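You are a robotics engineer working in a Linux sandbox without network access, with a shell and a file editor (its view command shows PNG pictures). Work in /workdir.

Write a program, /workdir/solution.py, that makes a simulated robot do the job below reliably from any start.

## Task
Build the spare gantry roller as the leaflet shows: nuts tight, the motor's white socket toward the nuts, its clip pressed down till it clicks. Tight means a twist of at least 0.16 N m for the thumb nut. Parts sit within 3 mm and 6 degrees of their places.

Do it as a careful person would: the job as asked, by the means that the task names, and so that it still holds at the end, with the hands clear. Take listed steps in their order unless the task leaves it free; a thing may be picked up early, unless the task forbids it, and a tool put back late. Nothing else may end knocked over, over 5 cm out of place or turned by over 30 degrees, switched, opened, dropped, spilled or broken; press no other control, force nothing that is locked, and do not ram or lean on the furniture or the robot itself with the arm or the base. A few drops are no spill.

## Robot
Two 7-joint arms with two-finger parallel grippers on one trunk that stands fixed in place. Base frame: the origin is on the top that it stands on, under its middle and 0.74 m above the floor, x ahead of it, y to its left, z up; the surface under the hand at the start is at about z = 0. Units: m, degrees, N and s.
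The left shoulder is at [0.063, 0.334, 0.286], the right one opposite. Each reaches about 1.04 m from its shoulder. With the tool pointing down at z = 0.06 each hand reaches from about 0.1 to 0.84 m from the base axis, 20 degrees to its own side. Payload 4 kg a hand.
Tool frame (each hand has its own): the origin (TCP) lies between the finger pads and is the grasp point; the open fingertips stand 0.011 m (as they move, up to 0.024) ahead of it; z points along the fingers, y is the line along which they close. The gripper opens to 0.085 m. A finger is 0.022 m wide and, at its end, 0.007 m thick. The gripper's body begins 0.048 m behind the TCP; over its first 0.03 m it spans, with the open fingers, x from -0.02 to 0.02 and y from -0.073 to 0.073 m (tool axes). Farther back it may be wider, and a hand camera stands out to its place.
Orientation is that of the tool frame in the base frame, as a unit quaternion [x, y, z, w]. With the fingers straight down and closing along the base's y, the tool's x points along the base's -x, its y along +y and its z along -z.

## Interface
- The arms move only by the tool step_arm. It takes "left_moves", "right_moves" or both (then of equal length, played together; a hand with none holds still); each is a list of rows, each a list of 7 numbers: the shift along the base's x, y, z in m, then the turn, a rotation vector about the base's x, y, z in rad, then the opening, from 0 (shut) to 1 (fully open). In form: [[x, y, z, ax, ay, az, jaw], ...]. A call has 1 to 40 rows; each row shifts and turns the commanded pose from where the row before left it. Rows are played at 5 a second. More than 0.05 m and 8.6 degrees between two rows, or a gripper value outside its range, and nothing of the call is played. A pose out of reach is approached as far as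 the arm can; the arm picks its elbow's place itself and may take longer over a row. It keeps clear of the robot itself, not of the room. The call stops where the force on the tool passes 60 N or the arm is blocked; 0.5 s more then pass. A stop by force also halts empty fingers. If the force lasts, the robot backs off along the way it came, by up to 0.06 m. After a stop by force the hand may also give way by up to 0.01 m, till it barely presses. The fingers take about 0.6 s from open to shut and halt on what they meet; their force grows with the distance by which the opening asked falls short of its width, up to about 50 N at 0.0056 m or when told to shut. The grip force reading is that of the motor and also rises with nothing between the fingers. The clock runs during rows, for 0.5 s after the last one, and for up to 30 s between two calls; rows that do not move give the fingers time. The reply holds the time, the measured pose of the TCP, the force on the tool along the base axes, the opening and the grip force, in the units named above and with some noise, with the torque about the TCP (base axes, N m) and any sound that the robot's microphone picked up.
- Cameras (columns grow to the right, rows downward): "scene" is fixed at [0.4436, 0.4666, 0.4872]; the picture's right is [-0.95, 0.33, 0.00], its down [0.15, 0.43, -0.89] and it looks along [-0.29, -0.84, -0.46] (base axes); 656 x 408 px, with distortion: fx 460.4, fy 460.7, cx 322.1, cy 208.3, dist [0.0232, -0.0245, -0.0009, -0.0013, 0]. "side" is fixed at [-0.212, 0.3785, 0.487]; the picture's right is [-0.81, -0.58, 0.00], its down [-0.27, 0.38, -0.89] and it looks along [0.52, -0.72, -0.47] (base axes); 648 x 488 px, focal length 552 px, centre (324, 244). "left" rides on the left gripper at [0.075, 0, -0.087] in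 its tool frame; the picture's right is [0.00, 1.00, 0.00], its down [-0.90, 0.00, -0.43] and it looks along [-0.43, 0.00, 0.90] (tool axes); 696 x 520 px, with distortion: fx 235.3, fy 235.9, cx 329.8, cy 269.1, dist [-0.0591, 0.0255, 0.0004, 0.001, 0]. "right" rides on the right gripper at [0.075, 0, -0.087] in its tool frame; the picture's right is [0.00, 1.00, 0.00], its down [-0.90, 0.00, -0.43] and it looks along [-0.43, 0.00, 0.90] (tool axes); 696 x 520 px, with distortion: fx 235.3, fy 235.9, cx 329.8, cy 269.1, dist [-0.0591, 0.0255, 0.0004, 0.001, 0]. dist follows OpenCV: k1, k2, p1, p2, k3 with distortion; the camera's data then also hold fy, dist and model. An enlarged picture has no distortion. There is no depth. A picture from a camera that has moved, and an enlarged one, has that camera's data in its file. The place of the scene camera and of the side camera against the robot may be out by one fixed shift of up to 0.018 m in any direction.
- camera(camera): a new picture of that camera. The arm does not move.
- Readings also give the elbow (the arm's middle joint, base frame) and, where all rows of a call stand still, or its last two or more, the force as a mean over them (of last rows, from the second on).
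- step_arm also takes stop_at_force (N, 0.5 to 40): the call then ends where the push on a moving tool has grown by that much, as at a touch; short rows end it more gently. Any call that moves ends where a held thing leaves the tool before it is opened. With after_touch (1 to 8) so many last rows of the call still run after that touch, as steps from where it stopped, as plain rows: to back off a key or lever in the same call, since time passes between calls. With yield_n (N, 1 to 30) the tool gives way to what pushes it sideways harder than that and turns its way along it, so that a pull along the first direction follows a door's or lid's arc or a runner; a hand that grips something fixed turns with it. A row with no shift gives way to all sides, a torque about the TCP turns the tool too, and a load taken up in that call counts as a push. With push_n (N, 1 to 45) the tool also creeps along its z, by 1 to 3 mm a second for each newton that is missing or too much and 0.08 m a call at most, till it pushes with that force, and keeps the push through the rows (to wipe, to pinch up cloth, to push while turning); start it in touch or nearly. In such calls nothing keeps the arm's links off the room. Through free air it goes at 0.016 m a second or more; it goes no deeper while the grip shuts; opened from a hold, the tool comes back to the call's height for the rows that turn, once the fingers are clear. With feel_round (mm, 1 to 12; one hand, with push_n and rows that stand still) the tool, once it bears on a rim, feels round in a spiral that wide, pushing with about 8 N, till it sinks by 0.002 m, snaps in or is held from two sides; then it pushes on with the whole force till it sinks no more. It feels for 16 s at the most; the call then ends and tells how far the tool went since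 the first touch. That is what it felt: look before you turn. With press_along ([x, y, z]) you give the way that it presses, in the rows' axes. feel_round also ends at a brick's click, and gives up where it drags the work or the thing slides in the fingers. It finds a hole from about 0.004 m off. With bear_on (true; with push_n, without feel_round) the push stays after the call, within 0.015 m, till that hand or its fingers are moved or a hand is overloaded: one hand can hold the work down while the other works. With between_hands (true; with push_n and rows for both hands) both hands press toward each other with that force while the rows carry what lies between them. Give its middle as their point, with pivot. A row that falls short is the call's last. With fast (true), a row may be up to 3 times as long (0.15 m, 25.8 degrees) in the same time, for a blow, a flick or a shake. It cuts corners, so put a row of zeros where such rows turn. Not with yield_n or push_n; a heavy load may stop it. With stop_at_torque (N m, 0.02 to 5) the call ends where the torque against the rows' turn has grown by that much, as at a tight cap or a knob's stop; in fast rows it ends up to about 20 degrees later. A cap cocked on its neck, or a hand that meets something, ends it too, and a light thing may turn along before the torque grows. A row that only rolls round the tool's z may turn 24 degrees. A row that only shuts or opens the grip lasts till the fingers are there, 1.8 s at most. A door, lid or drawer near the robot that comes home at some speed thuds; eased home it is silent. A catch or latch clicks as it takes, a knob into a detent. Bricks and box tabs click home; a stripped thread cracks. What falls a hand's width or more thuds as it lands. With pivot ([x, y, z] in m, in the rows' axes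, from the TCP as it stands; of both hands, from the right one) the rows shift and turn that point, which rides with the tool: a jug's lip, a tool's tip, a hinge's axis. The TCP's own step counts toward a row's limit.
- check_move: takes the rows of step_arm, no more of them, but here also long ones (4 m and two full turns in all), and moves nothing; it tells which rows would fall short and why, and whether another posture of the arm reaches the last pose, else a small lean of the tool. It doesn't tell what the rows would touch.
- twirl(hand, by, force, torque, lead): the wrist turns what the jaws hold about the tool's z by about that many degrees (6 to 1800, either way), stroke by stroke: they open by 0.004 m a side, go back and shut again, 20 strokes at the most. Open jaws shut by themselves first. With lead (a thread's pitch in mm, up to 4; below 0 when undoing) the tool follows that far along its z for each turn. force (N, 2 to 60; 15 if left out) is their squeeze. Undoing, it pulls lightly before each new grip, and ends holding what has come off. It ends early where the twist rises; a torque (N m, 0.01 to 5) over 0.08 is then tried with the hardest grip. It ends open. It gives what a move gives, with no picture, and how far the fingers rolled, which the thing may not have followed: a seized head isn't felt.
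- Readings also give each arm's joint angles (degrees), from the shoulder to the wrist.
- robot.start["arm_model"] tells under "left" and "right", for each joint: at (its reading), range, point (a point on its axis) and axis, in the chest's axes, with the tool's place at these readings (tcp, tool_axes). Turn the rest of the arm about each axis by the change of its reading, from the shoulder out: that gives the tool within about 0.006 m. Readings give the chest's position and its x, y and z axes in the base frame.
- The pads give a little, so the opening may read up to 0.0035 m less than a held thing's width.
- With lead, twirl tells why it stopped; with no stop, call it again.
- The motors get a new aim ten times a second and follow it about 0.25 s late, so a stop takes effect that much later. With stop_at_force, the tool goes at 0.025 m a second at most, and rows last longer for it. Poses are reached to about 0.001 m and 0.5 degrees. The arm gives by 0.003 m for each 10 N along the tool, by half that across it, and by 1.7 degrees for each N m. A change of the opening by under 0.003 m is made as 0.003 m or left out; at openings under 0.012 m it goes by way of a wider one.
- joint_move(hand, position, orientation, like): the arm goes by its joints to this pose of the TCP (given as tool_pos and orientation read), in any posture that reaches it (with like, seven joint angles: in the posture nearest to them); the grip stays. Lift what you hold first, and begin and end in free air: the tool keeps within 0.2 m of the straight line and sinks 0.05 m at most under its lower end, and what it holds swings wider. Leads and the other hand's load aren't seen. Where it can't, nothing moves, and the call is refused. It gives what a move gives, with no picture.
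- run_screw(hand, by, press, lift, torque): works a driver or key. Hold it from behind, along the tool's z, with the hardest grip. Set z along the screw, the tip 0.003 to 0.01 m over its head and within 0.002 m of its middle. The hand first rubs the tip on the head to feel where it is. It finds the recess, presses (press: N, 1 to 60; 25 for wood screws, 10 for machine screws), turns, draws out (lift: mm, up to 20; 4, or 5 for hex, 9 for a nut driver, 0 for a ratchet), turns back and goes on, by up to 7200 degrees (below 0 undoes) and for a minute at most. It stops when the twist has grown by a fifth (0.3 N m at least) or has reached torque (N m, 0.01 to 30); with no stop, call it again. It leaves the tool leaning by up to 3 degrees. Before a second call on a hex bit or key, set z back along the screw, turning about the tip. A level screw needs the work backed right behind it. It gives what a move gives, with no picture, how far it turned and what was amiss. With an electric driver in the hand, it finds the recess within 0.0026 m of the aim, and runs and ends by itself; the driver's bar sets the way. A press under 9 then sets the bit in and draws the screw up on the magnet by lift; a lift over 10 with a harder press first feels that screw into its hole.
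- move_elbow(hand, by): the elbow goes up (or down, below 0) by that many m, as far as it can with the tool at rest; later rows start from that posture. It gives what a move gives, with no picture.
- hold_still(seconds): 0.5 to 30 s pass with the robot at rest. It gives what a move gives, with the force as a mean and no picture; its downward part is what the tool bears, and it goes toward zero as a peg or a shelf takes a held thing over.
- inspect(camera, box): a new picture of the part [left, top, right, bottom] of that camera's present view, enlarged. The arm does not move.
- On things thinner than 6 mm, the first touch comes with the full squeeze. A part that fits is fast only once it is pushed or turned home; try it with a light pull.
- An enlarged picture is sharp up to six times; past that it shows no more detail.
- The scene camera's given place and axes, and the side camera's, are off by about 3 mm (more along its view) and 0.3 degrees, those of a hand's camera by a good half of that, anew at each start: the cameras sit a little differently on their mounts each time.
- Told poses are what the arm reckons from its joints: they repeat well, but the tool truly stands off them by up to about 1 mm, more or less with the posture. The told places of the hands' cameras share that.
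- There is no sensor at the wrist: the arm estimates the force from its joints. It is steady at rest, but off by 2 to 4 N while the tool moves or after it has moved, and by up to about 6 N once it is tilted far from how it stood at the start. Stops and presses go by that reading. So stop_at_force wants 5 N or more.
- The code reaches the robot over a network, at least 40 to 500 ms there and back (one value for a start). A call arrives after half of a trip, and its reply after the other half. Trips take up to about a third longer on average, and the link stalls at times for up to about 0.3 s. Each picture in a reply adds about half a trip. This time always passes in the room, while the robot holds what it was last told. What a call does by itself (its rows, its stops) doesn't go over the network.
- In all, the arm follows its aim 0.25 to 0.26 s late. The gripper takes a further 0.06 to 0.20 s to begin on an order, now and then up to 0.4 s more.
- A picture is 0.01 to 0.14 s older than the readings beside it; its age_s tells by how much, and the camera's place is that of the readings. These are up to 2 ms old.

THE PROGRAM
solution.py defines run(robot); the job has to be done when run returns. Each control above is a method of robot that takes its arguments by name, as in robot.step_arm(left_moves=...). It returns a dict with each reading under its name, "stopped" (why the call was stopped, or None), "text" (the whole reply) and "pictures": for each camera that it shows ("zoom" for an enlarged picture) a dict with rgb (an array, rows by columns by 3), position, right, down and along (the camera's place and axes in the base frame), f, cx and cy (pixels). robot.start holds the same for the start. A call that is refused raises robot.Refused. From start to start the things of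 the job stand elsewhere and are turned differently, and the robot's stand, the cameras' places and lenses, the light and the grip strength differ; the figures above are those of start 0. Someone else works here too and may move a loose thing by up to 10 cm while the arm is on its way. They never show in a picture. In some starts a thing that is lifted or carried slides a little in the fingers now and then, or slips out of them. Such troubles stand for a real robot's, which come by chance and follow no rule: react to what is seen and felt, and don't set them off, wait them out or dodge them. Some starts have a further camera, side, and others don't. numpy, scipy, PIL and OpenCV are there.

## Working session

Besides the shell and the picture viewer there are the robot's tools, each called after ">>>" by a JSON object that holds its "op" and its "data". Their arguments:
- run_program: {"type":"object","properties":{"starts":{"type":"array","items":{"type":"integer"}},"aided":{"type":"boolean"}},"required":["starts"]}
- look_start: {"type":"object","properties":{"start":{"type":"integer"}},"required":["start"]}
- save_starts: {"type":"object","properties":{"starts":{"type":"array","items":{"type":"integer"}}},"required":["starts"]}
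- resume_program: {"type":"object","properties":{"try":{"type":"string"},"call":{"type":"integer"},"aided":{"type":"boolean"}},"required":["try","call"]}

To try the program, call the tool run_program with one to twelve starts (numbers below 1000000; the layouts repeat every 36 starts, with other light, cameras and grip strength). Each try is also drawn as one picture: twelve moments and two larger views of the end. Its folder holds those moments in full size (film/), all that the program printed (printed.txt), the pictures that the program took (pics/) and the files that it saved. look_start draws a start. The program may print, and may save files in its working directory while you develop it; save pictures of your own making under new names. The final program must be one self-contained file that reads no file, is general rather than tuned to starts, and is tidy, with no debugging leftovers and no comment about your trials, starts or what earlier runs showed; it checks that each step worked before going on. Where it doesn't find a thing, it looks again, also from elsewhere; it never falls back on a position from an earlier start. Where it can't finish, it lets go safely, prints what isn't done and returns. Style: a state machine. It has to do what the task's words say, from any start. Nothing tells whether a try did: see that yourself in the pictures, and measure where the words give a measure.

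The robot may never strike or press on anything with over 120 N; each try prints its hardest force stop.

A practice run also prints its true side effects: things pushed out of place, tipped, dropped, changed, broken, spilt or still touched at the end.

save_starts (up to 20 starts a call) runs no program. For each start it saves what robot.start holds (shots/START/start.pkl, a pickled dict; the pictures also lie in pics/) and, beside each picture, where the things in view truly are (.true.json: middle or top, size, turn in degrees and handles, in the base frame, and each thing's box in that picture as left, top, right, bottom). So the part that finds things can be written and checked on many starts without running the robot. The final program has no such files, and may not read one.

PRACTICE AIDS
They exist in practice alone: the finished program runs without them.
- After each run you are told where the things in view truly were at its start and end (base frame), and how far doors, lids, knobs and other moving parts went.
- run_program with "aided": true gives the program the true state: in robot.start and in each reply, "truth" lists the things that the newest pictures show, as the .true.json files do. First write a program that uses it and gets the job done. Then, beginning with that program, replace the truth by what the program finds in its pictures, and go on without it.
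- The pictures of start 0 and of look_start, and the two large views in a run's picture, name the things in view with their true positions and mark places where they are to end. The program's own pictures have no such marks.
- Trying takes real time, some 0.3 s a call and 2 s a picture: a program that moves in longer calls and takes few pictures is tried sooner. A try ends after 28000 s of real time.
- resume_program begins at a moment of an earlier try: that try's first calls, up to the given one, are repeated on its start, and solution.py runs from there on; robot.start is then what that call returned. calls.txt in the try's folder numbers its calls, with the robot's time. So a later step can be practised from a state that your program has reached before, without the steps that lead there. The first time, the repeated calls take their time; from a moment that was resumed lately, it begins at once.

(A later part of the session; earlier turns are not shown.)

```bash
cd /workdir && cat src/c_vision.py src/d_arms.py
```

```text
# ---------------------------------------------------------------- seeing

def sample(image, pixels):
    """The image at an array of (column, row) places, which count from the picture's corner."""
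    flat = (pixels.reshape(-1, 2) - 0.5).astype(np.float32)
    padded = np.pad(flat, ((0, -len(flat) % 512), (0, 0))).reshape(-1, 512, 2)
    values = cv2.remap(image, padded, None, cv2.INTER_LINEAR, borderMode=cv2.BORDER_REPLICATE)
    return values.reshape(-1, *image.shape[2:])[:len(flat)].reshape(*pixels.shape[:-1], *image.shape[2:])


def tints(rgb):
    """Warmth, greenness and brightness, all as logarithms."""
    red, green, blue = np.moveaxis(np.log(np.asarray(rgb, np.float32) + 6), -1, 0)
    return np.stack([red - blue, 2 * green - red - blue, (red + green + blue) / 3], -1)


def bench_tint(rgb):
    """The commonest brown of a picture that shows much of the bench."""
    values = tints(cv2.GaussianBlur(rgb, (0, 0), 1.5)[::3, ::3]).reshape(-1, 3)
    brown = values[(values[:, 0] > 0.33) & (values[:, 0] < 1.0) & (values[:, 2] > 3.6)]
    return np.median(brown if len(brown) > 100 else values, axis=0)


def likeness(tint):
    """How well each tint, taken relative to the bench's, matches each of the named colours."""
    def over(value, limit, width):
        return np.clip(0.5 + (value - limit) / width, 0, 1)

    warm, green, level = np.moveaxis(tint, -1, 0)
    neutral = over(warm, -0.88, 0.15) * over(-warm, 0.28, 0.15)
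    return np.stack([
        neutral * over(level, -0.45, 0.4),
        over(-warm, 0.82, 0.2) * over(level, -1.1, 0.4),
        over(warm, 0.25, 0.2),
        np.maximum(over(-level, 0.8, 0.4), neutral * over(-level, -0.1, 0.4)),
        over(warm, -0.4, 0.15) * over(-warm, 0.05, 0.1) * over(level, 0.1, 0.3),
        over(-abs(warm), -0.21, 0.1) * over(-abs(green), -0.17, 0.1) * over(level, -1.3, 0.4),
    ], -1).astype(np.float32)


class View:
    """One picture, with its camera and with the solids that may hide things from it."""

    def __init__(self, picture, bench=None, blockers=()):
        self.rgb = picture["rgb"]
        axes = np.array([picture[name] for name in ("right", "down", "along")]).T
        self.pose = frame(Rotation.from_matrix(axes).as_matrix(), picture["position"])
        self.focal = np.array([picture["f"], picture.get("fy", picture["f"])])
        self.centre = np.array([picture["cx"], picture["cy"]])
        self.lens = np.array(picture.get("dist", np.zeros(5)), float)
        self.size = np.array(self.rgb.shape[1::-1])
        self.bench = bench_tint(self.rgb) if bench is None else bench
        self.blockers = list(blockers)
        self._tones = {}

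    @property
    def eye(self):
        return self.pose[:3, 3]

    def project(self, points):
        local = (points - self.eye) @ self.pose[:3, :3]
        flat = local[..., :2] / np.maximum(local[..., 2:], 1e-4)
        if self.lens.any():
            k1, k2, p1, p2, k3 = self.lens
            square = np.minimum((flat ** 2).sum(-1, keepdims=True), 4)
            radial = 1 + square * (k1 + square * (k2 + square * k3))
            skew = 2 * np.clip(flat @ (p2, p1), -0.1, 0.1)[..., None]
            flat = flat * (radial + skew) + square * (p2, p1)
        return flat * self.focal + self.centre

    def inside(self, pixels, margin=2):
        return ((pixels > margin) & (pixels < self.size - margin)).all(-1)

    def pixel_size(self, point):
        return max((point - self.eye) @ self.pose[:3, 2], 0.02) / self.focal[0]

    def tone(self, blur):
        """The picture's square root, blurred by about so many pixels, and its slope noise."""
        level = int(np.clip(round(2 * np.log2(blur)), -1, 8))
        if level not in self._tones:
            image = cv2.GaussianBlur(np.sqrt(self.rgb.astype(np.float32)), (0, 0), 2 ** (level / 2))
            noise = np.median(norm(image[::4, 2::4] - image[::4, :-2:4])) / 2
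            self._tones[level] = image, noise + 0.02 / 2 ** (level / 2)
        return self._tones[level]

    def colours_at(self, pixels, blur):
        return likeness(tints(sample(self.tone(blur)[0], pixels) ** 2) - self.bench)

    def match(self, points, tangents, reach):
        """Looks across each edge sample for the picture's edge: place, normal and trust."""
        pixels = self.project(points)
        along = unit(self.project(points + 1e-4 * tangents) - pixels)
        across = along[:, ::-1] * (1, -1)
        reach = max(reach / self.pixel_size(points.mean(0)), 1.2)
        stride = max(0.5, reach / 6)
        image, noise = self.tone(1.5 * stride)
        offsets = np.arange(-11, 12) * stride
        lanes = np.array([-2, 0, 2]) * stride
        strips = sample(image, pixels[:, None, None] + offsets[:, None] * across[:, None, None]
                        + lanes[:, None, None] * along[:, None, None])
        profile = strips.mean(1)
        slope = norm(profile[:, 2:] - profile[:, :-2]) / (2 * stride)
        askew = norm(strips[:, 2] - strips[:, 0])[:, 2:-2] / (4 * stride)
        before, peak, after = slope[:, :-2], slope[:, 1:-1], slope[:, 2:]
        trust = peak ** 2 / (peak ** 2 + 6 * askew ** 2 + (3 * noise) ** 2) * (peak >= before) * (peak > after)
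        merit = trust * peak ** 0.4 * np.exp(-0.5 * (offsets[2:-2] / reach) ** 2)
        best = np.arange(len(points)), merit.argmax(1)
        bend = np.minimum(before[best] - 2 * peak[best] + after[best], -1e-9)
        offset = offsets[2:-2][best[1]] + stride * np.clip((before[best] - after[best]) / (2 * bend), -0.5, 0.5)
        return pixels + offset[:, None] * across, across, trust[best]

    def chart(self, xs, ys, height, blockers):
        """The picture laid flat on a level plane, as layers of edge direction and of colour."""
        grain = xs[1] - xs[0]
        points = np.stack(np.broadcast_arrays(xs[:, None], ys[None, :], height), -1)
        pixels = self.project(points)
        seen = self.inside(pixels)
        if not seen.any():
            return None
        blur = 0.55 * grain / self.pixel_size(points[seen].mean(0))
        image = sample(self.tone(blur)[0], pixels)
        seen[seen] = ~hidden(points[seen], self.eye, blockers)
        slope_x, slope_y = np.gradient(image, axis=(0, 1))
        xx, yy, xy = (cv2.GaussianBlur((a * b).sum(-1), (0, 0), 0.7)
                      for a, b in ((slope_x, slope_x), (slope_y, slope_y), (slope_x, slope_y)))
        strength = xx + yy + 0.3 ** 2
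        colours = np.moveaxis(likeness(tints(image ** 2) - self.bench), -1, 0)
        return np.concatenate([[(yy - xx) / strength, -2 * xy / strength], colours]) * seen


def search(views, shape, poses, reach, grain, blockers=(), count=1):
    """Slides the shape over level planes, in each of the poses, by up to reach in x and y.

    Returns the best few (score, pose) pairs that lie apart from each other.
    """
    middle = poses[0][:3, 3]
    body = np.vstack([solid.corners for solid in shape.solids])
    height = np.percentile(carry(poses[0], shape.rims[:, :3])[:, 2], 75)
    spans = np.ceil(np.broadcast_to(reach, 2) / grain).astype(int)
    rim = int((1.3 * norm(body).max() + max(norm(pose[:2, 3] - middle[:2]) for pose in poses)) / grain) + 2
    xs, ys = (centre + np.arange(-span - rim, span + rim + 1) * grain for centre, span in zip(middle, spans))
    rows, columns = 2 * spans + 1
    scores = np.zeros((len(poses), rows, columns), np.float32)
    for view in views:
        layers = view.chart(xs, ys, height, [*view.blockers, *blockers])
        if layers is None:
            continue

        def cells(points):
            flat = view.eye + (points - view.eye) * ((height - view.eye[2]) / (points[:, 2:] - view.eye[2]))
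            return (flat[:, :2] - middle[:2]) / grain + rim

        for pose, score in zip(poses, scores):
            points, tangents, weights = shape.edges(pose, view.eye)
            thin = slice(None, None, max(1, len(points) // 90))
            points, tangents, weights = carry(pose, points[thin]), tangents[thin] @ pose[:3, :3].T, weights[thin]
            places = cells(points)
            along = cells(points + 1e-4 * tangents) - places
            angles = 2 * np.arctan2(along[:, 1], along[:, 0])
            spots, colours = shape.colours(pose, view.eye)
            weights = 0.65 * weights / max(weights.sum(), 1)
            terms = [*zip(itertools.repeat(0), places, weights * np.cos(angles)),
                     *zip(itertools.repeat(1), places, weights * np.sin(angles)),
                     *zip(2 + colours, cells(carry(pose, spots)), itertools.repeat(0.35 / max(len(spots), 1)))]
            for layer, (row, column), weight in terms:
                row, column = int(round(row)), int(round(column))
                if 0 <= row <= 2 * rim and 0 <= column <= 2 * rim:
                    score += np.float32(weight) * layers[layer, row:row + rows, column:column + columns]
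    best, which = scores.max(0) / len(views), scores.argmax(0)
    apart = int(0.5 * norm(body).max() / grain) + 1
    found = []
    for _ in range(count):
        row, column = np.unravel_index(best.argmax(), best.shape)
        offset = (np.array([row, column]) - spans) * grain
        found.append((float(best[row, column]), shift(*offset) @ poses[which[row, column]]))
        best[max(row - apart, 0):row + apart + 1, max(column - apart, 0):column + apart + 1] = -1
    return found


@dataclass
class Fit:
    pose: np.ndarray
    support: float = 0.0    # share of the expected edges that the pictures show
    colour: float = 0.0     # share of the patches that have the expected colour
    seen: float = 0.0       # share of the thing's edges that lie in plain view

    @property
    def score(self):
        return self.support * (0.4 + 0.6 * self.colour) * min(1.0, 0.4 + self.seen)


def leeway(sideways, vertical, tilt, yaw):
    """How far a fit may be expected to move a pose, from millimetres and degrees."""
    return np.array([sideways * MM, sideways * MM, vertical * MM, tilt * DEG, tilt * DEG, yaw * DEG])


def fit(views, shape, guess, slack, reaches, blockers=()):
    """Pulls the shape's edges onto the pictures' edges, within ever smaller reaches (mm)."""
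    pose, matches, seen = guess, [], 0.0
    for reach in np.array(reaches) * MM:
        matches, seen = [], 0.0
        for view in views:
            points, tangents, weights = shape.edges(pose, view.eye)
            world = carry(pose, points)
            keep = view.inside(view.project(world), 4)
            keep &= ~hidden(world, view.eye, [*view.blockers, *blockers], -0.3 * MM)
            if keep.sum() >= 8:
                seen = max(seen, weights[keep].sum() / weights.sum())
                matches.append((view, points[keep], weights[keep],
                                *view.match(world[keep], tangents[keep] @ pose[:3, :3].T, reach)))
        for _ in range(3):
            stiffness = np.diag(slack ** -2.0)
            pull = stiffness @ step_between(pose, guess)
            for view, points, weights, places, across, trust in matches:
                world = carry(pose, points)
                pixels = view.project(world)
                size = view.pixel_size(pose[:3, 3])
                gaps = ((places - pixels) * across).sum(1) * size
                slopes = ((view.project(world + 1e-5 * np.eye(3)[:, None]) - pixels) * across).sum(2).T * size / 1e-5
                slopes = np.c_[slopes, np.cross(world - pose[:3, 3], slopes)]
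                spread = max(reach / 3, size / 2)
                firmness = weights * trust / (spread ** 2 + gaps ** 2) * min(1, 60 / len(points))
                stiffness += slopes.T @ (slopes * firmness[:, None])
                pull += slopes.T @ (firmness * gaps)
            pose = nudged(pose, np.linalg.solve(stiffness, pull))
    if not matches:
        return Fit(guess)
    shown, expected, colours = 0.0, 0.0, []
    for view, points, weights, places, across, trust in matches:
        size = view.pixel_size(pose[:3, 3])
        gaps = ((places - view.project(carry(pose, points))) * across).sum(1) * size
        shown += (weights * trust * np.exp(-0.5 * (gaps / np.hypot(0.25 * MM, 0.6 * size)) ** 2)).sum()
        expected += weights.sum()
        spots, wanted = shape.colours(pose, view.eye, [*view.blockers, *blockers])
        pixels = view.project(carry(pose, spots))
        keep = view.inside(pixels)
        if keep.any():
            colours += list(view.colours_at(pixels[keep], 0.5 * MM / size)[np.arange(keep.sum()), wanted[keep]])
    return Fit(pose, shown / expected, np.mean(colours) if colours else 0.5, seen)


# ---------------------------------------------------------------- the robot

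class Trouble(Exception):
    """A step did not work out."""


class Refusal(Trouble):
    """The robot would not make a move."""


FULL_GAP = 0.0853
POINT_DOWN = np.diag([-1.0, 1, -1, 1])
CAMERA = shift(0.075, 0, -0.087) @ turn("y", -25.46) @ turn("z", 90)    # in the tool's frame, as built
STAR = unit(np.array([way for way in itertools.product((-1.0, 0, 1), repeat=3) if any(way)]))
WRIST_BALLS = np.array(
    [(0, 0, z, 44) for z in (-112, -135, -160, -190, -220, -250, -280)] + [(-41, 0, z, 19) for z in (-86, -101, -116)]
    + [(81, 0, -97, 24), (55, 0, -100, 18)] + [(58, y, z, 27) for y in (-26, 0, 26) for z in (-140, -165)]) * MM


def fingertip(gap):
    """How far the fingertips stand ahead of the TCP."""
    return 0.011 + 0.93 * (np.sqrt(0.057 ** 2 - (gap / 2 - 0.005) ** 2) - 0.0429)


@functools.lru_cache(maxsize=None)
def gripper(gap_mm):
    """The gripper at an opening, in the tool frame: as solids and as balls (x, y, z, radius)."""
    inner, tip, link = gap_mm / 2, fingertip(gap_mm * MM) / MM, 62 + 11 * gap_mm / 85
    sections = np.array([(11, inner, inner + 7, tip), (11, inner, inner + 7, tip - 5),
                         (11, inner, inner + 12, tip - 7), (11, inner, inner + 18, tip - 34),
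                         (15, inner + 2, inner + 28, tip - 42), (19, 8, link, -65), (19, 0, link, -90)])
    solids, balls = [box(-20, 20, -40, 40, -92, -48)], [WRIST_BALLS]
    for side, (lower, upper) in itertools.product((1, -1), zip(sections, sections[1:])):
        ends = [raised(rectangle(-half, half, y0, y1), z) * (1, side, 1) * MM for half, y0, y1, z in (lower, upper)]
        solids.append(Solid(np.vstack(ends)))
        spacing, radius = (6, 0) if upper[3] > tip - 35 else (14, 2 * MM)
        for share in np.arange(0, 1, 1 / np.ceil((lower[3] - upper[3]) / spacing / 1.5)):
            corners = ends[0] + share * (ends[1] - ends[0])
            for a, b in zip(corners, np.roll(corners, 1, 0)):
                points = np.linspace(a, b, int(np.ceil(norm(b - a) / MM / spacing)), endpoint=False)
                balls.append(raised(points, radius))
    return solids, np.vstack(balls)


def rod(start, end, radius):
    return Solid(np.vstack([start + radius * STAR, end + radius * STAR]))


def turns(axis, angles):
    skew = np.cross(np.eye(3), axis)
    angles = np.asarray(angles)[..., None, None]
    return np.eye(3) + np.sin(angles) * skew + (1 - np.cos(angles)) * (skew @ skew)


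class Arm:
    """The kinematics of one arm. Joint angles are in degrees, one posture to a row."""

    def __init__(self, model, chest):
        points = np.array([*model["point"], model["tcp"]]) + chest
        axes, tool = unit(np.array(model["axis"], float)), np.array(model["tool_axes"]).T
        for j, angle in enumerate(model["at"]):
            back = turns(axes[j], -angle * DEG)
            points[j + 1:] = (points[j + 1:] - points[j]) @ back.T + points[j]
            axes[j + 1:] = axes[j + 1:] @ back.T
            tool = back @ tool
        self.points, self.axes, self.tool = points, axes.round(), tool.round()
        self.limits = np.array(model["range"])
        self.shoulder = np.array([*points[0, :2], points[1, 2]])
        self.upper, self.fore, self.wrist = np.diff(points[1::2, 2])

    def chain(self, joints):
        """The joints' places with the TCP last, the joints' axes, and the tool's axes."""
        joints = np.atleast_2d(joints) * DEG
        spin, places, axes = np.eye(3), [np.tile(self.points[0], (len(joints), 1))], []
        for j in range(7):
            spin = spin @ turns(self.axes[j], joints[:, j])
            axes.append(spin @ self.axes[j])
            places.append(places[-1] + spin @ (self.points[j + 1] - self.points[j]))
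        return np.stack(places, 1), np.stack(axes, 1), spin @ self.tool

    def tool_pose(self, joints):
        places, _, tools = self.chain(joints)
        return frame(tools[0], places[0, 7])

    def solve(self, joints, pose):
        """The postures nearest to the given ones that reach the pose, and whether they do."""
        for _ in range(5):
            places, axes, tools = self.chain(joints)
            spin = Rotation.from_matrix(pose[:3, :3] @ tools.transpose(0, 2, 1)).as_rotvec()
            error = np.c_[pose[:3, 3] - places[:, 7], spin]
            rates = np.concatenate([np.cross(axes, places[:, 7:] - places[:, :7]), axes], 2)
            normal = rates.transpose(0, 2, 1) @ rates + 1e-5 * np.eye(6)
            joints = joints + (rates @ np.linalg.solve(normal, error[..., None]))[..., 0] / DEG
        return joints, norm(error) < 2e-3

    def postures(self, pose, swivels=np.arange(-60, 61, 12.0)):
        """Elbow-up postures for the pose, and how far each swings the elbow aside."""
        span = pose[:3, 3] - pose[:3, 2] * self.wrist - self.shoulder
        length, along = norm(span), unit(span)
        if not self.upper - self.fore + 0.01 < length < self.upper + self.fore - 0.012:
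            return np.zeros((0, 7)), np.zeros(0)
        ahead = (self.upper ** 2 - self.fore ** 2 + length ** 2) / (2 * length)
        side = unit(np.cross((0, 0, 1), along))
        aside = np.outer(np.cos(swivels * DEG), np.cross(along, side)) + np.outer(np.sin(swivels * DEG), side)
        elbows = np.tile(ahead * along + np.sqrt(self.upper ** 2 - ahead ** 2) * aside, (2, 1))
        lean = np.repeat((1, -1), len(swivels))
        y_axis, z_axis = np.eye(3)[1:]
        first = np.arctan2(lean * elbows[:, 1], lean * elbows[:, 0])
        second = lean * np.arccos(np.clip(elbows[:, 2] / self.upper, -1, 1))
        spin = turns(z_axis, first) @ turns(y_axis, second)
        fore = np.einsum("nji,nj->ni", spin, span - elbows)
        third, fourth = np.arctan2(fore[:, 1], fore[:, 0]), np.arccos(np.clip(fore[:, 2] / self.fore, -1, 1))
        rest = (spin @ turns(z_axis, third) @ turns(y_axis, fourth)).transpose(0, 2, 1) @ pose[:3, :3] @ self.tool.T
        joints = np.c_[first, second, third, fourth, np.arctan2(rest[:, 1, 2], rest[:, 0, 2]),
                       np.arccos(np.clip(rest[:, 2, 2], -1, 1)), np.arctan2(rest[:, 2, 1], -rest[:, 2, 0])]
        joints, reached = self.solve(joints / DEG * self.axes.sum(1), pose)
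        keep = reached & (self.slack(joints) > 1.5) & (abs(joints[:, 2]) < 120)
        return joints[keep], abs(np.tile(swivels, 2))[keep]

    def rolled(self, joints, pose, rolls):
        """The postures that the arm picks by itself while the tool rolls from the pose through these angles."""
        postures = [joints[None]]
        for roll in rolls:
            postures.append(self.solve(postures[-1], pose @ turn("z", roll))[0])
        return np.vstack(postures)[1:]

    def slack(self, joints, margins=0):
        return (np.minimum(joints - self.limits[:, 0], self.limits[:, 1] - joints) - margins).min(-1)

    def balls(self, joints, tool_balls):
        """Centres and radii of balls that cover the links and the given balls of the tool."""
        places, _, tools = self.chain(joints)
        links = [places[:, a] + share * (places[:, b] - places[:, a])
                 for a, b, shares in ((1, 3, (0.45, 0.6, 0.75, 0.88, 1)), (3, 5, (0.17, 0.34, 0.5, 0.67, 0.84, 1)))
                 for share in shares]
        held = tool_balls[:, :3] @ tools.transpose(0, 2, 1) + places[:, 7:]
        radii = np.r_[0.06, 0.06, 0.064, 0.07, 0.075, 0.07, 0.06, 0.055, 0.055, 0.06, 0.062, tool_balls[:, 3]]
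        return np.concatenate([np.stack(links, 1), held], 1), radii

    def solids(self, joints):
        places, _, tools = self.chain(joints)
        shoulder, elbow, wrist, tcp = places[0, 1::2]
        ahead, camera = tools[0, :, 2], tools[0, :, 0]
        return [rod(shoulder, elbow, 0.066), rod(elbow, wrist, 0.06), rod(wrist, tcp - 0.1 * ahead, 0.05),
                rod(tcp - 0.15 * ahead + 0.03 * camera, tcp - 0.04 * ahead, 0.075)]


class Link:
    """The line to the robot, with its latest readings."""

    def __init__(self, robot):
        self.robot, self.readings = robot, dict(robot.start)
        self.clicked = False    # whether a catch has been heard to take

    def call(self, control, **arguments):
        try:
            reply = getattr(self.robot, control)(**arguments)
        except self.robot.Refused as refusal:
            raise Refusal(f"{control} was refused: {refusal}") from refusal
        self.readings.update(reply)
        self.clicked |= bool(re.search("heard:.*(snap|click)", reply["text"]))
        return reply


class Hand:
    """One arm with its gripper and its camera."""

    def __init__(self, name, link):
        self.name, self.link = name, link
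        start = link.robot.start
        self.arm = Arm(start["arm_model"][name], np.array(start["chest position"]))
        self.jaw = min(1.0, self.gap / FULL_GAP)
        self.first_view = View(start["pictures"][name], blockers=self.solids())
        self.offset = step_between(self.first_view.pose, self.pose @ CAMERA)    # of the camera's told places
        self.camera, self.calibrated = CAMERA, False
        self.order = self.pose    # the pose last commanded, from which further rows count

    def reading(self, name):
        return np.array(self.link.readings[f"{self.name}_{name}"], float)

    @property
    def pose(self):
        return frame(Rotation.from_quat(self.reading("orientation")).as_matrix(), self.reading("tool_pos"))

    @property
    def joints(self):
        return self.reading("joint angles")

    @property
    def gap(self):
        return float(self.reading("finger_gap"))

    def solids(self, pose=None, gap=None):
        parts = gripper(round((self.gap if gap is None else gap) / MM))[0]
        return [solid.moved(self.pose if pose is None else pose) for solid in parts]

    def rows(self, start, goal, pace):
        step = step_between(start, goal)
        count = int(np.ceil(max(norm(step[:3]) / pace, norm(step[3:]) / (8.1 * DEG), 1)))
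        return [[*map(float, step / count), self.jaw]] * count

    def play(self, rows, **options):
        """Plays rows; returns the first reply that tells of a stop, or else the last."""
        for first in range(0, len(rows), 40):
            batch = rows[first:first + 40]
            reply = self.link.call("step_arm", **{self.name + "_moves": batch}, **options)
            path = list(itertools.accumulate(np.repeat(np.array(batch)[:, :6] / 10, 10, 0), nudged, initial=self.order))
            if reply["stopped"]:
                nearest = min(path, key=lambda pose: norm(step_between(pose, self.pose) * (1, 1, 1, 0.1, 0.1, 0.1)))
                self.order = nearest if "row's line" in reply["stopped"] else self.pose
                break
            self.order = self.pose if "push_n" in options else path[-1]
        return reply

    def still(self, count):
        return [[0.0] * 6 + [self.jaw]] * count

    def jaws(self, gap):
        """The row that brings the fingers to a gap, which later rows then keep."""
        self.jaw = float(np.clip(gap / FULL_GAP, 0, 1))
        return self.still(1)

    def roll(self, degrees, pace=16):
        """Rows that roll the tool about its z."""
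        count = max(int(np.ceil(abs(degrees) / pace)), 1)
        return [[0.0] * 3 + [*map(float, self.order[:3, 2] * degrees * DEG / count), self.jaw]] * count

    def through(self, legs):
        poses = [self.order] + [pose for pose, _ in legs]
        return [row for start, (goal, pace) in zip(poses, legs) for row in self.rows(start, goal, pace)]

    def check(self, reply):
        if reply["stopped"]:
            raise Trouble(f"the {self.name} arm was stopped: {reply['stopped']}")

    def move(self, *legs):
        """Moves straight through (pose, metres per row) legs."""
        self.check(self.play(self.through(legs)))

    def feel(self, *legs, force=6):
        """Moves likewise, but slowly and only up to a touch; tells whether there was one."""
        reply = self.play(self.through(legs) + self.still(1), stop_at_force=force)
        if "as much as was asked" in (reply["stopped"] or ""):
            return True
        self.check(reply)
        if norm(step_between(self.order, self.pose)[:3]) > 5 * MM:
            raise Trouble(f"the {self.name} arm fell short")
        return False

    def set_gap(self, gap):
        self.play(self.jaws(gap) + self.still(1))

    def swing(self, pose, joints):
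        reply = self.link.call("joint_move", hand=self.name, position=pose[:3, 3].tolist(), like=joints.tolist(),
                               orientation=Rotation.from_matrix(pose[:3, :3]).as_quat().tolist())
        self.order = self.pose if reply["stopped"] else pose
        self.check(reply)

    def settle(self):
        self.link.call("hold_still", seconds=0.5)

    def viewpoint(self, pose):
        """The camera as it would stand at a pose of the tool, for planning a picture."""
        view = copy.copy(self.first_view)
        view.pose = pose @ self.camera
        return view

    def window(self, points):
        """The box, shaped like the picture and at least a sixth of it, that holds the points."""
        view = self.viewpoint(self.pose)
        pixels = view.project(points)
        half = view.size * np.clip((np.ptp(pixels, axis=0) / view.size).max(), 1 / 6, 1) / 2
        middle = np.clip((pixels.min(0) + pixels.max(0)) / 2, half, view.size - half)
        return np.r_[middle - half, middle + half]

    def picture(self, window=None, blockers=()):
        if window is None:
            picture = self.link.call("camera", camera=self.name)["pictures"][self.name]
        else:
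            corners = [int(round(value)) for value in window]
            picture = self.link.call("inspect", camera=self.name, box=corners)["pictures"]["zoom"]
        view = View(picture, self.first_view.bench, [*self.solids(), *blockers])
        view.pose = nudged(view.pose, self.offset) @ inverse(CAMERA) @ self.camera
        return view
```

```bash
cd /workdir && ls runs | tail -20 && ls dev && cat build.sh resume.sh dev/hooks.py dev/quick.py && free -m
```

```text
016_start3
018_start3
019_start3
020_start3
021_start3
022_start7
023_start2
024_start7
025_start36
026_start19
027_start26
027_start6
028_start14
028_start17
028_start24
028_start25
028_start31
028_start32
028_start33
028_start5
_resume.py
ba.py
base0.py
c1.py
cam0.py
clips.pkl
clips.py
cp.py
ed.py
fake.py
hooks.py
jigs.pkl
jm.py
jm2.py
jp.pkl
jp2.pkl
k1.py
kin0.py
lib.py
m1.py
m2.py
m3.py
m4.py
m5.py
m6.py
m7.py
m8.py
map.py
mc.py
motor0.pkl
motors.pkl
motors.py
overview.py
p.sh
pics.py
quick.py
r_clip.py
r_motor.py
r_nut.py
r_plate.py
refine.py
replay.py
rings.py
sheet.py
show.sh
sum.sh
t1.py
t10.py
t11.py
t12.py
t2.py
t3.py
t4.py
t5.py
t6.py
t7.py
t8.py
t9.py
timing.py
truth.py
w19.py
w6.py
wclip.py
why.py
wmot.py
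x1.py
x2.py
x3.py
x4.py
#!/bin/bash
cd /workdir
if [ "$1" = final ]; then cat src/[a-z]_*.py > solution.py; else cat src/[a-z]_*.py dev/hooks.py $1 > solution.py; fi
python -m py_compile solution.py && wc -l solution.py
#!/bin/bash
# ./resume.sh RUN CALL [extra.py]: builds a solution that goes on from that checkpoint
cd /workdir
f=$(ls runs/$1*/cp_$2_*.z | head -1); echo $f
python - "$f" > dev/_resume.py <<'X'
import sys, base64
print("\n_BLOB = %r" % base64.b64encode(open(sys.argv[1],'rb').read()))
print("""
def _run(robot):
    import base64
    job, state = _load(base64.b64decode(_BLOB), robot)
    _go(job, state)
def _go(job, state):
    if hasattr(job, 'work'): return job.work(getattr(job, state))
    state = getattr(job, state)
    while state: state = state()
""")
X
cat $3 /dev/null >> dev/_resume.py
./build.sh dev/_resume.py


# DEV HOOKS
import pickle as _pk, time as _tm, traceback as _tb
np.set_printoptions(precision=4, suppress=True, linewidth=200)
_LOG = []; _T0 = _tm.time()
def say(*a):
    if not _LOG: _LOG.append(open('log.txt', 'w'))
    print(*a, file=_LOG[0], flush=True)
def xyy(T): return (T[:3,3]*1000).round(1).tolist()+[round(float(np.degrees(np.arctan2(T[1,0],T[0,0]))),1),round(float(np.degrees(np.arccos(np.clip(T[2,2],-1,1)))),1)]
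_N = [0, None]
_call = Link.call
def call(self, control, **k):
    cpu = _tm.process_time() - (_N[1] or _tm.process_time())
    try: r = _call(self, control, **k)
    except Trouble as e:
        say('REFUSED', e, k.get('position'), np.round(k.get('like', 0))); _N[1] = _tm.process_time(); raise
    _N[0] += 1; R = self.readings
    h = k.get('hand') or k.get('camera') or ('left' if 'left_moves' in k else 'right' if 'right_moves' in k else None)
    line = '#%d t%.1f r%.0f cpu%.1f %s %s' % (_N[0], R['time_s'], _tm.time() - _T0, cpu, control, h or '')
    if control not in ('camera', 'inspect', 'hold_still'):
        rows = k.get(h + '_moves')
        line += ' ' + str({a: b for a, b in k.items() if a not in ('hand', 'position', 'orientation', 'like', h + '_moves')} or '')
        if rows: line += ' %drows d%s jaw%.1f' % (len(rows), (np.array(rows)[:, :3].sum(0) * 1000).round(1), rows[-1][6] * 85.3)
        line += ' -> %s F%s gap%.1f gf%.0f q%s' % ((np.array(R[h + '_tool_pos']) * 1000).round(1), R[h + '_force'], R[h + '_finger_gap'] * 1000, R[h + '_grasp_force'], np.round(R[h + '_joint angles']).astype(int))
        if 'like' in k: line += ' off%.0f' % abs(np.array(k['like']) - R[h + '_joint angles']).max()
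    extra = [l for l in r['text'].split('\n') if l.strip() and not l.startswith(('time_s', 'left_', 'right_', 'chest', 'stopped')) and (control == 'twirl' or 'joints allow' not in l)]
    if control not in ('camera', 'inspect'): line += ' | ' + ' / '.join(extra) if extra else ''
    if control == 'step_arm' and (r.get('stopped') or 23 < rows[-1][6] * 85.3 < 26 or 27 < R[h + '_finger_gap'] * 1e3 < 29): line += ' T%s' % R[h + '_wrist_torque']
    if r.get('stopped'): line += ' STOP:' + (str(r['stopped'])[:19] + ' touch' if 'as much as was asked' in r['stopped'] and control == 'step_arm' else str(r['stopped']))
    say(line); _N[1] = _tm.process_time()
    return r
Link.call = call
_V = {}
_pic = Hand.picture
def picture(self, window=None, blockers=()):
    v = _pic(self, window, blockers); v.number = _N[0]
    _V[v.number] = dict(hand=self.name, camera=self.camera, pose=v.pose, bench=v.bench, tool=self.pose, gap=self.gap, blockers=[b.corners for b in blockers],
                        joints=self.joints, zoom=window is not None, parts=[(p.shape.name, p.pose, p.seated) for p in _JOB[0].room.parts], jig=_JOB[0].room.jig)
    return v
Hand.picture = picture
_FITS = []
_fit = fit
def fit(views, shape, guess, slack, reaches, blockers=()):
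    f = _fit(views, shape, guess, slack, reaches, blockers)
    _FITS.append(([getattr(v, 'number', 0) for v in views], shape.name, guess, f.pose, f.support, f.colour, f.seen))
    return f
_JOB = []
_init = Job.__init__
def init(self, robot):
    _JOB.append(self); _init(self, robot)
Job.__init__ = init
_CHECKPOINTS = ('choose', 'aim', 'tighten', 'press', 'seek', 'recover')
def _named():
    d = {('shape', x.name): x for x in (JIG, BOARD, BASE, LEAFLET, *STOCK)}
    d.update({('grip', sh.name, i): g for sh in GRIPS for i, g in enumerate(GRIPS[sh])})
    d.update({('class', k): v for k, v in globals().items() if isinstance(v, type) and v.__module__ == Job.__module__})
    return d
def _save(job, state):
    import io, zlib
    ids = {id(v): k for k, v in _named().items()}; ids[id(job.link.robot)] = ('robot',)
    ids.update({id(v): ('none',) for v in job.lookout.overviews})
    ids.update({id(h.first_view.rgb): ('none',) for h in job.hands}); ids.update({id(h.first_view._tones): ('dict',) for h in job.hands})
    if 'pictures' in job.link.readings: ids[id(job.link.readings['pictures'])] = ('dict',)
    class P(_pk.Pickler):
        def persistent_id(self, o): return ids.get(id(o))
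        def reducer_override(self, o):
            if type(o).__name__ == 'method': return (str, (o.__name__,))
            return NotImplemented
    b = io.BytesIO()
    try: P(b).dump((job, state, _N[0]))
    except Exception as e: say('no checkpoint', e); return
    open('cp_%d_%s.z' % (_N[0], state), 'wb').write(zlib.compress(b.getvalue()))
def _load(blob, robot):
    import io, zlib
    named = _named()
    class U(_pk.Unpickler):
        def persistent_load(self, k): return {'robot': robot, 'none': None, 'dict': {}}[k[0]] if len(k) == 1 else named[k]
    job, state, n = U(io.BytesIO(zlib.decompress(blob))).load()
    job.lookout.overviews = []; _JOB.append(job); _N[0] = n
    job.link.readings.update(robot.start)
    if isinstance(getattr(job, 'unfinished', None), str): job.unfinished = getattr(job, job.unfinished)
    return job, state
_U = [1e3, 1e3, 1e3, 57.3, 57.3, 57.3]
def _d(a, b): return (step_between(a, b) * _U).round(1)
def _f(f): return 'sup%.2f col%.2f seen%.2f' % (f.support, f.colour, f.seen)
def _wrap(cls, name):
    f = getattr(cls, name)
    def g(self, *a, **k):
        if cls is Job:
            say('==', name)
            if name in _CHECKPOINTS: _save(self, name)
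        before = a[1].pose if name == 'locate' else None
        try: r = f(self, *a, **k)
        except Trouble as e:
            if cls is Job: say('TROUBLE in', name, ':', e)
            raise
        if name == 'calibrate': say('mount', _d(np.eye(4), inverse(CAMERA) @ a[0].camera), 'jig', xyy(self.room.jig))
        if name in ('choose', 'recover') and self.plan and r in (self.approach, self.bring):
            p = self.plan; say('plan', p.part.shape.name, xyy(p.part.pose), p.hand.name, 'pitch', p.grip.pitch, 'cost %.1f pick %.1f place %.1f' % (p.cost, p.pick.cost, p.place.cost), p.pick.joints.round(), p.place.joints.round(), '' if p.to_seat else 'ASIDE %s' % xyy(p.place.tool @ inverse(p.grip.pose)))
        if name == 'locate': say('locate', a[1].shape.name, xyy(r.pose), _d(before, r.pose), _f(r))
        if name == 'in_fingers': say('held', a[1].name, _d(a[2], r.pose), _f(r))
 
        if name == 'jig_from': say('seat', _d(self.room.jig, r), 'sup%.2f seen%.2f' % (_FITS[-1][4], _FITS[-1][6]))
        if name == 'shows_seated':
            b = _FITS[-1]; say('on_seat', a[1].shape.name, r, _d(a[2], b[3]), np.round(b[4:], 2))
        if name in ('run_down', 'tighten', 'start_nut'): say('turned %.0f real %.0f' % (self.turned, _tm.time() - _T0), xyy(self.hand.order))
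        if name == 'insert': say('inserted', _d(self.goal @ inverse(self.in_hand), self.hand.pose), 'entry %.1f' % (self.entry() * 1e3))
        if name in ('survey', 'seek'):
            say('parts', '; '.join('%s %d,%d,%d/%d %.2f' % (p.shape.name, *xyy(p.pose)[:3], xyy(p.pose)[4], p.score) for p in self.room.parts if not p.seated))
        return r
    g.__name__ = name
    setattr(cls, name, g)
for _n in 'orient survey seek choose approach pick bring aim insert start_nut run_down tighten revisit release press verify recover finish give_up'.split():
    if hasattr(Job, _n): _wrap(Job, _n)
for _n in 'calibrate locate in_fingers jig_from shows_seated'.split(): _wrap(Lookout, _n)
_run = run
def run(robot):
    try: _run(robot)
    except Exception:
        say(_tb.format_exc()); print('CRASH', _tb.format_exc()[-150:])
    finally:
        j = _JOB[0]
        _pk.dump(dict(views=_V, fits=_FITS, jig=j.room.jig, furniture=[s.corners for s in j.room.furniture], walls=[s.corners for s in j.room.walls],
                      clutter=None if j.room.clutter is None else j.room.clutter.data, parts=[(p.shape.name, p.pose, p.score, p.seated) for p in j.room.parts]), open('dump.pkl', 'wb'))
# only the third nut is run down
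_run_down = Job.run_down
def run_down(self):
    if self.wanted(NUT) > 1:
        self.withdraw(self.plan.place, 0.02)
        part = self.plan.part; part.pose, part.seated = shift(z=0.0065) @ self.seat, True
        self.todo.pop(0); self.setbacks, self.unfinished = 0, None
        return self.choose
    return _run_down(self)
Job.run_down = run_down
               total        used        free      shared  buff/cache   available
Mem:            3984         321        3617          13         268        3663
Swap:              0           0           0
```

```bash
cd /workdir && cat dev/p.sh dev/pics.py dev/sum.sh; dev/p.sh 028_start14 386 450 | cut -c1-260; ls runs/028_start14/pics | tail -70 | tr '\n' ' '
```

```text
#!/bin/bash
# p.sh RUN A B : log between calls A and B
f=$(ls -d /workdir/runs/$1* | head -1)/log.txt
awk -v a="#$2 " -v b="#$3 " 'index($0,a)==1{s=1} s{print substr($0,1,330)} index($0,b)==1{exit}' $f | grep -v "^==" | grep -v " inspect \| camera " | sed 's/ cpu[0-9.]* / /; s/ r[0-9]* / /; s/joint_move was refused: it found no way there; nothing moved//; s/\(\.[0-9][0-9][0-9]\)[0-9]*/\1/g; s/  */ /g; s/; the commanded pose.*//; s/^parts.*/parts/'
"""pics.py RUN name.. : sheet of saved pictures by file number"""
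import sys,glob,cv2,numpy as np
d=sorted(glob.glob('/workdir/runs/'+sys.argv[1]+'*'))[0]; ims=[]
for n in sys.argv[2:]:
    f=glob.glob(d+'/pics/%03d_*.png'%int(n))[0]; im=cv2.resize(cv2.imread(f),(620,463)); cv2.putText(im,f.split('/')[-1],(4,20),0,.7,(0,255,255),2); ims.append(im)
c=min(3,len(ims)); ims+=[ims[0]*0]*(-len(ims)%c)
cv2.imwrite('/workdir/view/a.png',np.vstack([np.hstack(ims[i:i+c]) for i in range(0,len(ims),c)]))
#!/bin/bash
# short account of a run
for r in "$@"; do f=$(ls -d /workdir/runs/$r* | head -1); echo "--- $f"
python3 - $f/log.txt <<'X'
import sys,re
L=open(sys.argv[1]).read().split('\n'); last=''; out=[]
for l in L:
    if l.startswith('#'): last=' '.join(l.split()[:3])
    if l.startswith('plan'):
        m=re.match(r'plan (\w+) \[(.*?)\] (\w+) pitch (\S+) cost (\S+)',l); out.append('%s %s/%s/p%s/c%.0f%s'%((last.split() or [""])[0],m[1],m[3][0],m[4],float(m[5]),' ASIDE' if 'ASIDE' in l else ''))
    elif l.startswith(('TROUBLE','REFUSED','== seek','== give_up','== finish','Traceback','== revisit')) or 'False' in l[:20] or 'heard' in l: out.append('\n'+last+' '+(l[:150] if 'heard' not in l else l[l.index('heard'):][:40])+'\n')
    elif 'feel_round' in l: out.append('(feel)')
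    elif l.startswith('held'):
        v=[float(x) for x in re.search(r'\[(.*?)\]',l)[1].split()]; s=float(re.search(r'sup([\d.]+)',l)[1])
        if s<.5 or max(map(abs,v[:3]))>2.5 or abs(v[4])>4: out.append('(%s)'%l[:70])
    elif l.startswith('locate') and float(re.search(r'sup([\d.]+)',l)[1])<.6: out.append('(%s)'%l[:120])
    elif l.startswith('seat') and float(re.search(r'sup([\d.]+)',l)[1])<.45: out.append('(%s)'%l[:70])
print(' '.join(out).replace('\n \n','\n').replace('\n ','\n'),last)
X
done
mount [-1.1 0.9 -2.3 -0. -0.1 -0. ] jig [230.1, 19.1, 0.0, -0.2, 0.0]
#387 t972.6 step_arm left 2rows d[0. 0. 0.] jaw63.3 -> [229.9 20.4 200.4] F[2.0, 0.1, 0.7] gap63.2 gf0 q[ 62 13 1 113 0 54 -114]
#388 t976.1 joint_move right -> [ 444.7 -213.2 701.3] F[1.9, -0.3, -3.3] gap62.4 gf0 q[ 16 -20 -4 79 5 58 -57] off1
#389 t983.7 joint_move left -> [ 223.3 -283.2 100.5] F[1.7, 1.2, 2.7] gap63.2 gf0 q[75 55 -1 57 1 68 13] off1
locate clip [221.8, -248.8, 10.5, 80.2, 89.3] [-1. -1.3 0. -0.7 0.2 -0.2] sup0.87 col0.56 seen1.00
#391 t988.5 step_arm left {'stop_at_force': 8} 17rows d[ -1.1 -1.1 -74.5] jaw63.3 -> [ 222.8 -285.1 25.2] F[3.6, 1.6, 2.9] gap63.2 gf0 q[74 60 -2 61 2 59 13]
#392 t990.5 step_arm left 2rows d[0. 0. 0.] jaw0.0 -> [ 222.8 -285.2 25.7] F[3.7, 1.6, 2.9] gap49.6 gf42 q[74 60 -2 61 2 58 13]
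#393 t993.0 step_arm left 8rows d[ 0.2 0.9 90. ] jaw0.0 -> [ 222.7 -284.3 115.1] F[3.1, -1.2, 0.1] gap49.6 gf42 q[74 54 -2 57 2 69 13]
#394 t995.7 joint_move left -> [ 336. -245.5 99. ] F[0.7, -0.6, 1.3] gap49.6 gf42 q[ 64 55 0 57 0 68 -19] off0
held clip [-0.5 -0.1 0.7 -0.1 -0.3 -0. ] sup0.81 col0.87 seen0.93
#396 t1001.6 step_arm left {'stop_at_force': 6} 20rows d[ 0.2 -0.4 -75.1] jaw0.0 -> [ 336.4 -246.3 25.7] F[1.4, -0.8, 4.5] gap49.6 gf42 q[ 64 60 0 60 0 59 -19]
inserted [ 0.7 -0.6 0. -0.1 -0. -0.2] entry 5.0
#397 t1003.2 step_arm left 2rows d[0. 0. 0.] jaw63.3 -> [ 335.8 -245.5 23.7] F[3.1, -2.0, 2.1] gap63.2 gf0 q[ 64 60 0 60 0 59 -19]
#398 t1005.7 step_arm left 8rows d[ 0. 0. 95.1] jaw63.3 -> [ 335.8 -245.2 119.6] F[2.1, 0.6, 0.1] gap63.2 gf0 q[ 64 54 0 56 0 70 -19]
plan clip [310.0, -219.8, 9.9, 135.0, 90.0] right pitch 45 cost 41.2 pick 0.1 place 13.3 [-10. 44. 1. 106. -25. 72. -17.] [ 38. 47. -0. 77. -26. 94. 149.] 
#399 t1009.1 joint_move left -> [575.5 240.4 559.3] F[4.3, 1.4, 1.3] gap63.2 gf0 q[ 19 12 3 54 12 86 -19] off1
#400 t1013.1 joint_move right -> [ 347. -257. 99.4] F[0.9, -1.7, -1.5] gap62.4 gf0 q[-10 44 1 106 -25 72 -17] off0
locate clip [311.5, -219.7, 9.5, 133.7, 89.7] [ 1.5 0.2 -0.4 -0.3 -0.2 -0.2] sup0.87 col0.88 seen1.00
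#402 t1018.0 step_arm right {'stop_at_force': 8} 17rows d[ 1.3 0.1 -75.1] jaw62.0 -> [ 348.4 -256.5 24. ] F[0.8, -0.9, 0.1] gap62.4 gf0 q[-10 53 0 106 -27 63 -13]
#403 t1020.2 step_arm right 2rows d[0. 0. 0.] jaw0.0 -> [ 348.6 -256.6 23.9] F[0.7, -1.1, 0.4] gap49.6 gf42 q[-10 53 0 106 -27 63 -13]
#404 t1022.5 step_arm right 7rows d[-0.3 0.3 90. ] jaw0.0 -> [ 347.4 -256.2 114.3] F[1.3, -2.0, -1.1] gap49.6 gf42 q[-10 42 1 106 -25 73 -18]
#405 t1024.4 joint_move right -> [ 347.9 -256.4 215. ] F[-0.2, -0.6, -2.2] gap49.6 gf41 q[-10 31 1 102 -24 87 -24] off0
#406 t1035.2 joint_move right -> [292.6 18.6 178.1] F[0.6, -2.3, 0.2] gap49.6 gf42 q[ 35 48 -4 76 -24 93 148] off4
held clip [ 3.5 -0.1 9.4 -1.1 8.2 0. ] sup0.79 col1.00 seen0.94
seat [ 0.4 2. -1.5 0.1 0.7 -0.4] sup0.65 seen0.44
#409 t1041.0 step_arm right {'stop_at_force': 6} 20rows d[ 2. 2.6 -63.4] jaw0.0 -> [294.6 21. 120.8] F[1.1, -1.1, 1.9] gap49.6 gf42 q[ 39 47 -2 83 -21 80 149] T[0.11, 0.15, 0.22] STOP:stopped in row 17 ( touch
#410 t1058.5 step_arm right {'push_n': 8, 'feel_round': 3, 'press_along': [0, 0, -1]} 3rows d[0. 0. 0.] jaw0.0 -> [294.5 19.2 120.6] F[3.7, -0.4, 8.3] gap49.6 gf41 q[ 36 47 -6 84 -19 78 147] | the right tool went since the first touch: [0.0, -0.001, -0.000]
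inserted [ 0.4 -2.2 4.8 0.6 -0.6 -0.2] entry 48.0
#411 t1060.4 step_arm right 2rows d[0. 0. 0.] jaw63.3 -> [294.3 19.2 120.6] F[0.2, 0.0, -0.5] gap63.6 gf0 q[ 36 47 -6 84 -19 78 147]
#412 t1062.4 step_arm right 6rows d[ 0. 0. 77.6] jaw63.3 -> [290.7 18. 195.4] F[0.2, -0.8, -1.4] gap63.6 gf0 q[ 36 41 -8 80 -19 87 142]
#413 t1064.2 step_arm right 2rows d[0. 0. 0.] jaw0.0 -> [290.4 18. 194.8] F[0.3, -0.8, -1.2] gap0.0 gf33 q[ 36 41 -8 80 -19 88 142]
#414 t1067.1 joint_move right -> [278.7 20.7 172.5] F[0.3, -0.9, -2.2] gap0.0 gf34 q[ 58 23 0 104 0 53 122] off0
#415 t1070.9 step_arm right {'stop_at_force': 6} 15rows d[ 0. 0. -40.] jaw0.0 -> [278.5 20.5 131. ] F[-0.2, 0.1, 0.2] gap0.0 gf34 q[ 57 27 -1 108 0 46 122]
#416 t1073.4 step_arm right {'push_n': 15} 8rows d[0. 0. 0.] jaw0.0 -> [279.1 21.1 128.6] F[-1.3, -2.5, 15.0] gap0.0 gf32 q[ 57 27 -1 108 0 45 122]
#417 t1075.8 step_arm right {'push_n': 25} 8rows d[0. 0. 0.] jaw0.0 -> [279.3 21.6 128.5] F[-2.5, -4.9, 23.8] gap0.0 gf32 q[ 56 27 -2 108 0 45 122]
#418 t1078.3 step_arm right {'push_n': 35} 8rows d[0. 0. 0.] jaw0.0 -> [279.6 22.1 128.5] F[-4.2, -8.0, 36.8] gap0.0 gf32 q[ 56 27 -2 108 0 45 122]
#419 t1080.7 step_arm right {'push_n': 45} 8rows d[0. 0. 0.] jaw0.0 -> [279.6 22.4 128.5] F[-3.7, -9.5, 44.4] gap0.0 gf32 q[ 56 27 -2 108 0 45 122]
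#420 t1082.9 step_arm right 6rows d[ 0. 0. 63.8] jaw0.0 -> [278.1 20.7 171. ] F[0.9, 0.0, -1.7] gap0.0 gf33 q[ 56 23 -3 105 2 52 121]
#421 t1084.9 step_arm right 2rows d[0. 0. 0.] jaw85.3 -> [278.5 20.6 170.6] F[0.7, 0.3, -1.4] gap85.2 gf0 q[ 56 23 -3 105 2 52 121]
on_seat clip False [ 1.5 -0.6 -0.3 0.1 0. -9.1] [0.18 0.12 0.78]
#423 t1091.4 joint_move right -> [277.9 19.2 169.8] F[0.5, 0.2, -0.1] gap85.2 gf0 q[ 58 23 0 105 0 52 32] off0
#424 t1092.8 hold_still 
on_seat clip False [-0.7 -0.5 -2. 0.1 -0.3 5.4] [0.17 0. 0.82]
#426 t1099.5 joint_move right -> [277.4 18.6 169.5] F[0.7, -1.1, -0.3] gap85.2 gf0 q[ 58 23 0 105 0 52 -57] off0
#427 t1100.9 hold_still 
on_seat clip False [-1.1 -0.3 -1.1 0.1 0.1 6.8] [0.17 0.07 0.71]
TROUBLE in verify : the clip is not on its seat
#429 t1104.1 joint_move right -> [229.6 -1. 249.9] F[1.4, 0.0, -1.0] gap85.2 gf0 q[ 62 12 -1 104 0 64 -62] off1
#432 t1109.6 joint_move right -> [230.3 99.1 250.7] F[0.2, -1.1, -0.6] gap85.2 gf0 q[ 66 24 -2 87 1 69 -69] off3
#436 t1116.6 joint_move right -> [130.3 99.3 330.8] F[1.3, -0.1, -0.7] gap85.2 gf0 q[ 78 17 -3 82 1 81 -81] off3
#441 t1125.9 joint_move right -> [ 229.5 -101.3 330.3] F[0.1, 0.9, -1.1] gap85.2 gf0 q[ 58 -3 5 105 0 78 -53] off5
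#446 t1134.2 joint_move left -> [426.1 362.4 791.5] F[2.9, 0.9, 1.3] gap63.2 gf0 q[ 12 -12 8 47 8 86 -19] off1
#447 t1137.7 joint_move right -> [230.7 199.4 330.2] F[0.7, -0.6, -0.6] gap85.2 gf0 q[ 72 35 0 53 0 92 -72] off1
785_zoom.json 785_zoom.png 786_zoom.json 786_zoom.png 788_left.json 788_left.png 789_zoom.json 789_zoom.png 790_zoom.json 790_zoom.png 791_zoom.json 791_zoom.png 793_right.json 793_right.png 794_zoom.json 794_zoom.png 795_zoom.json 795_zoom.png 796_zoom.json 796_zoom.png 797_zoom.json 797_zoom.png 799_right.json 799_right.png 800_zoom.json 800_zoom.png 802_right.json 802_right.png 803_zoom.json 803_zoom.png 806_right.json 806_right.png 807_zoom.json 807_zoom.png 808_zoom.json 808_zoom.png 809_zoom.json 809_zoom.png 811_right.json 811_right.png 812_zoom.json 812_zoom.png 813_zoom.json 813_zoom.png 814_zoom.json 814_zoom.png 816_right.json 816_right.png 817_zoom.json 817_zoom.png 818_zoom.json 818_zoom.png 819_zoom.json 819_zoom.png 820_zoom.json 820_zoom.png 822_left.json 822_left.png 823_zoom.json 823_zoom.png 824_zoom.json 824_zoom.png 826_right.json 826_right.png 827_zoom.json 827_zoom.png 828_zoom.json 828_zoom.png 829_zoom.json 829_zoom.png 
```

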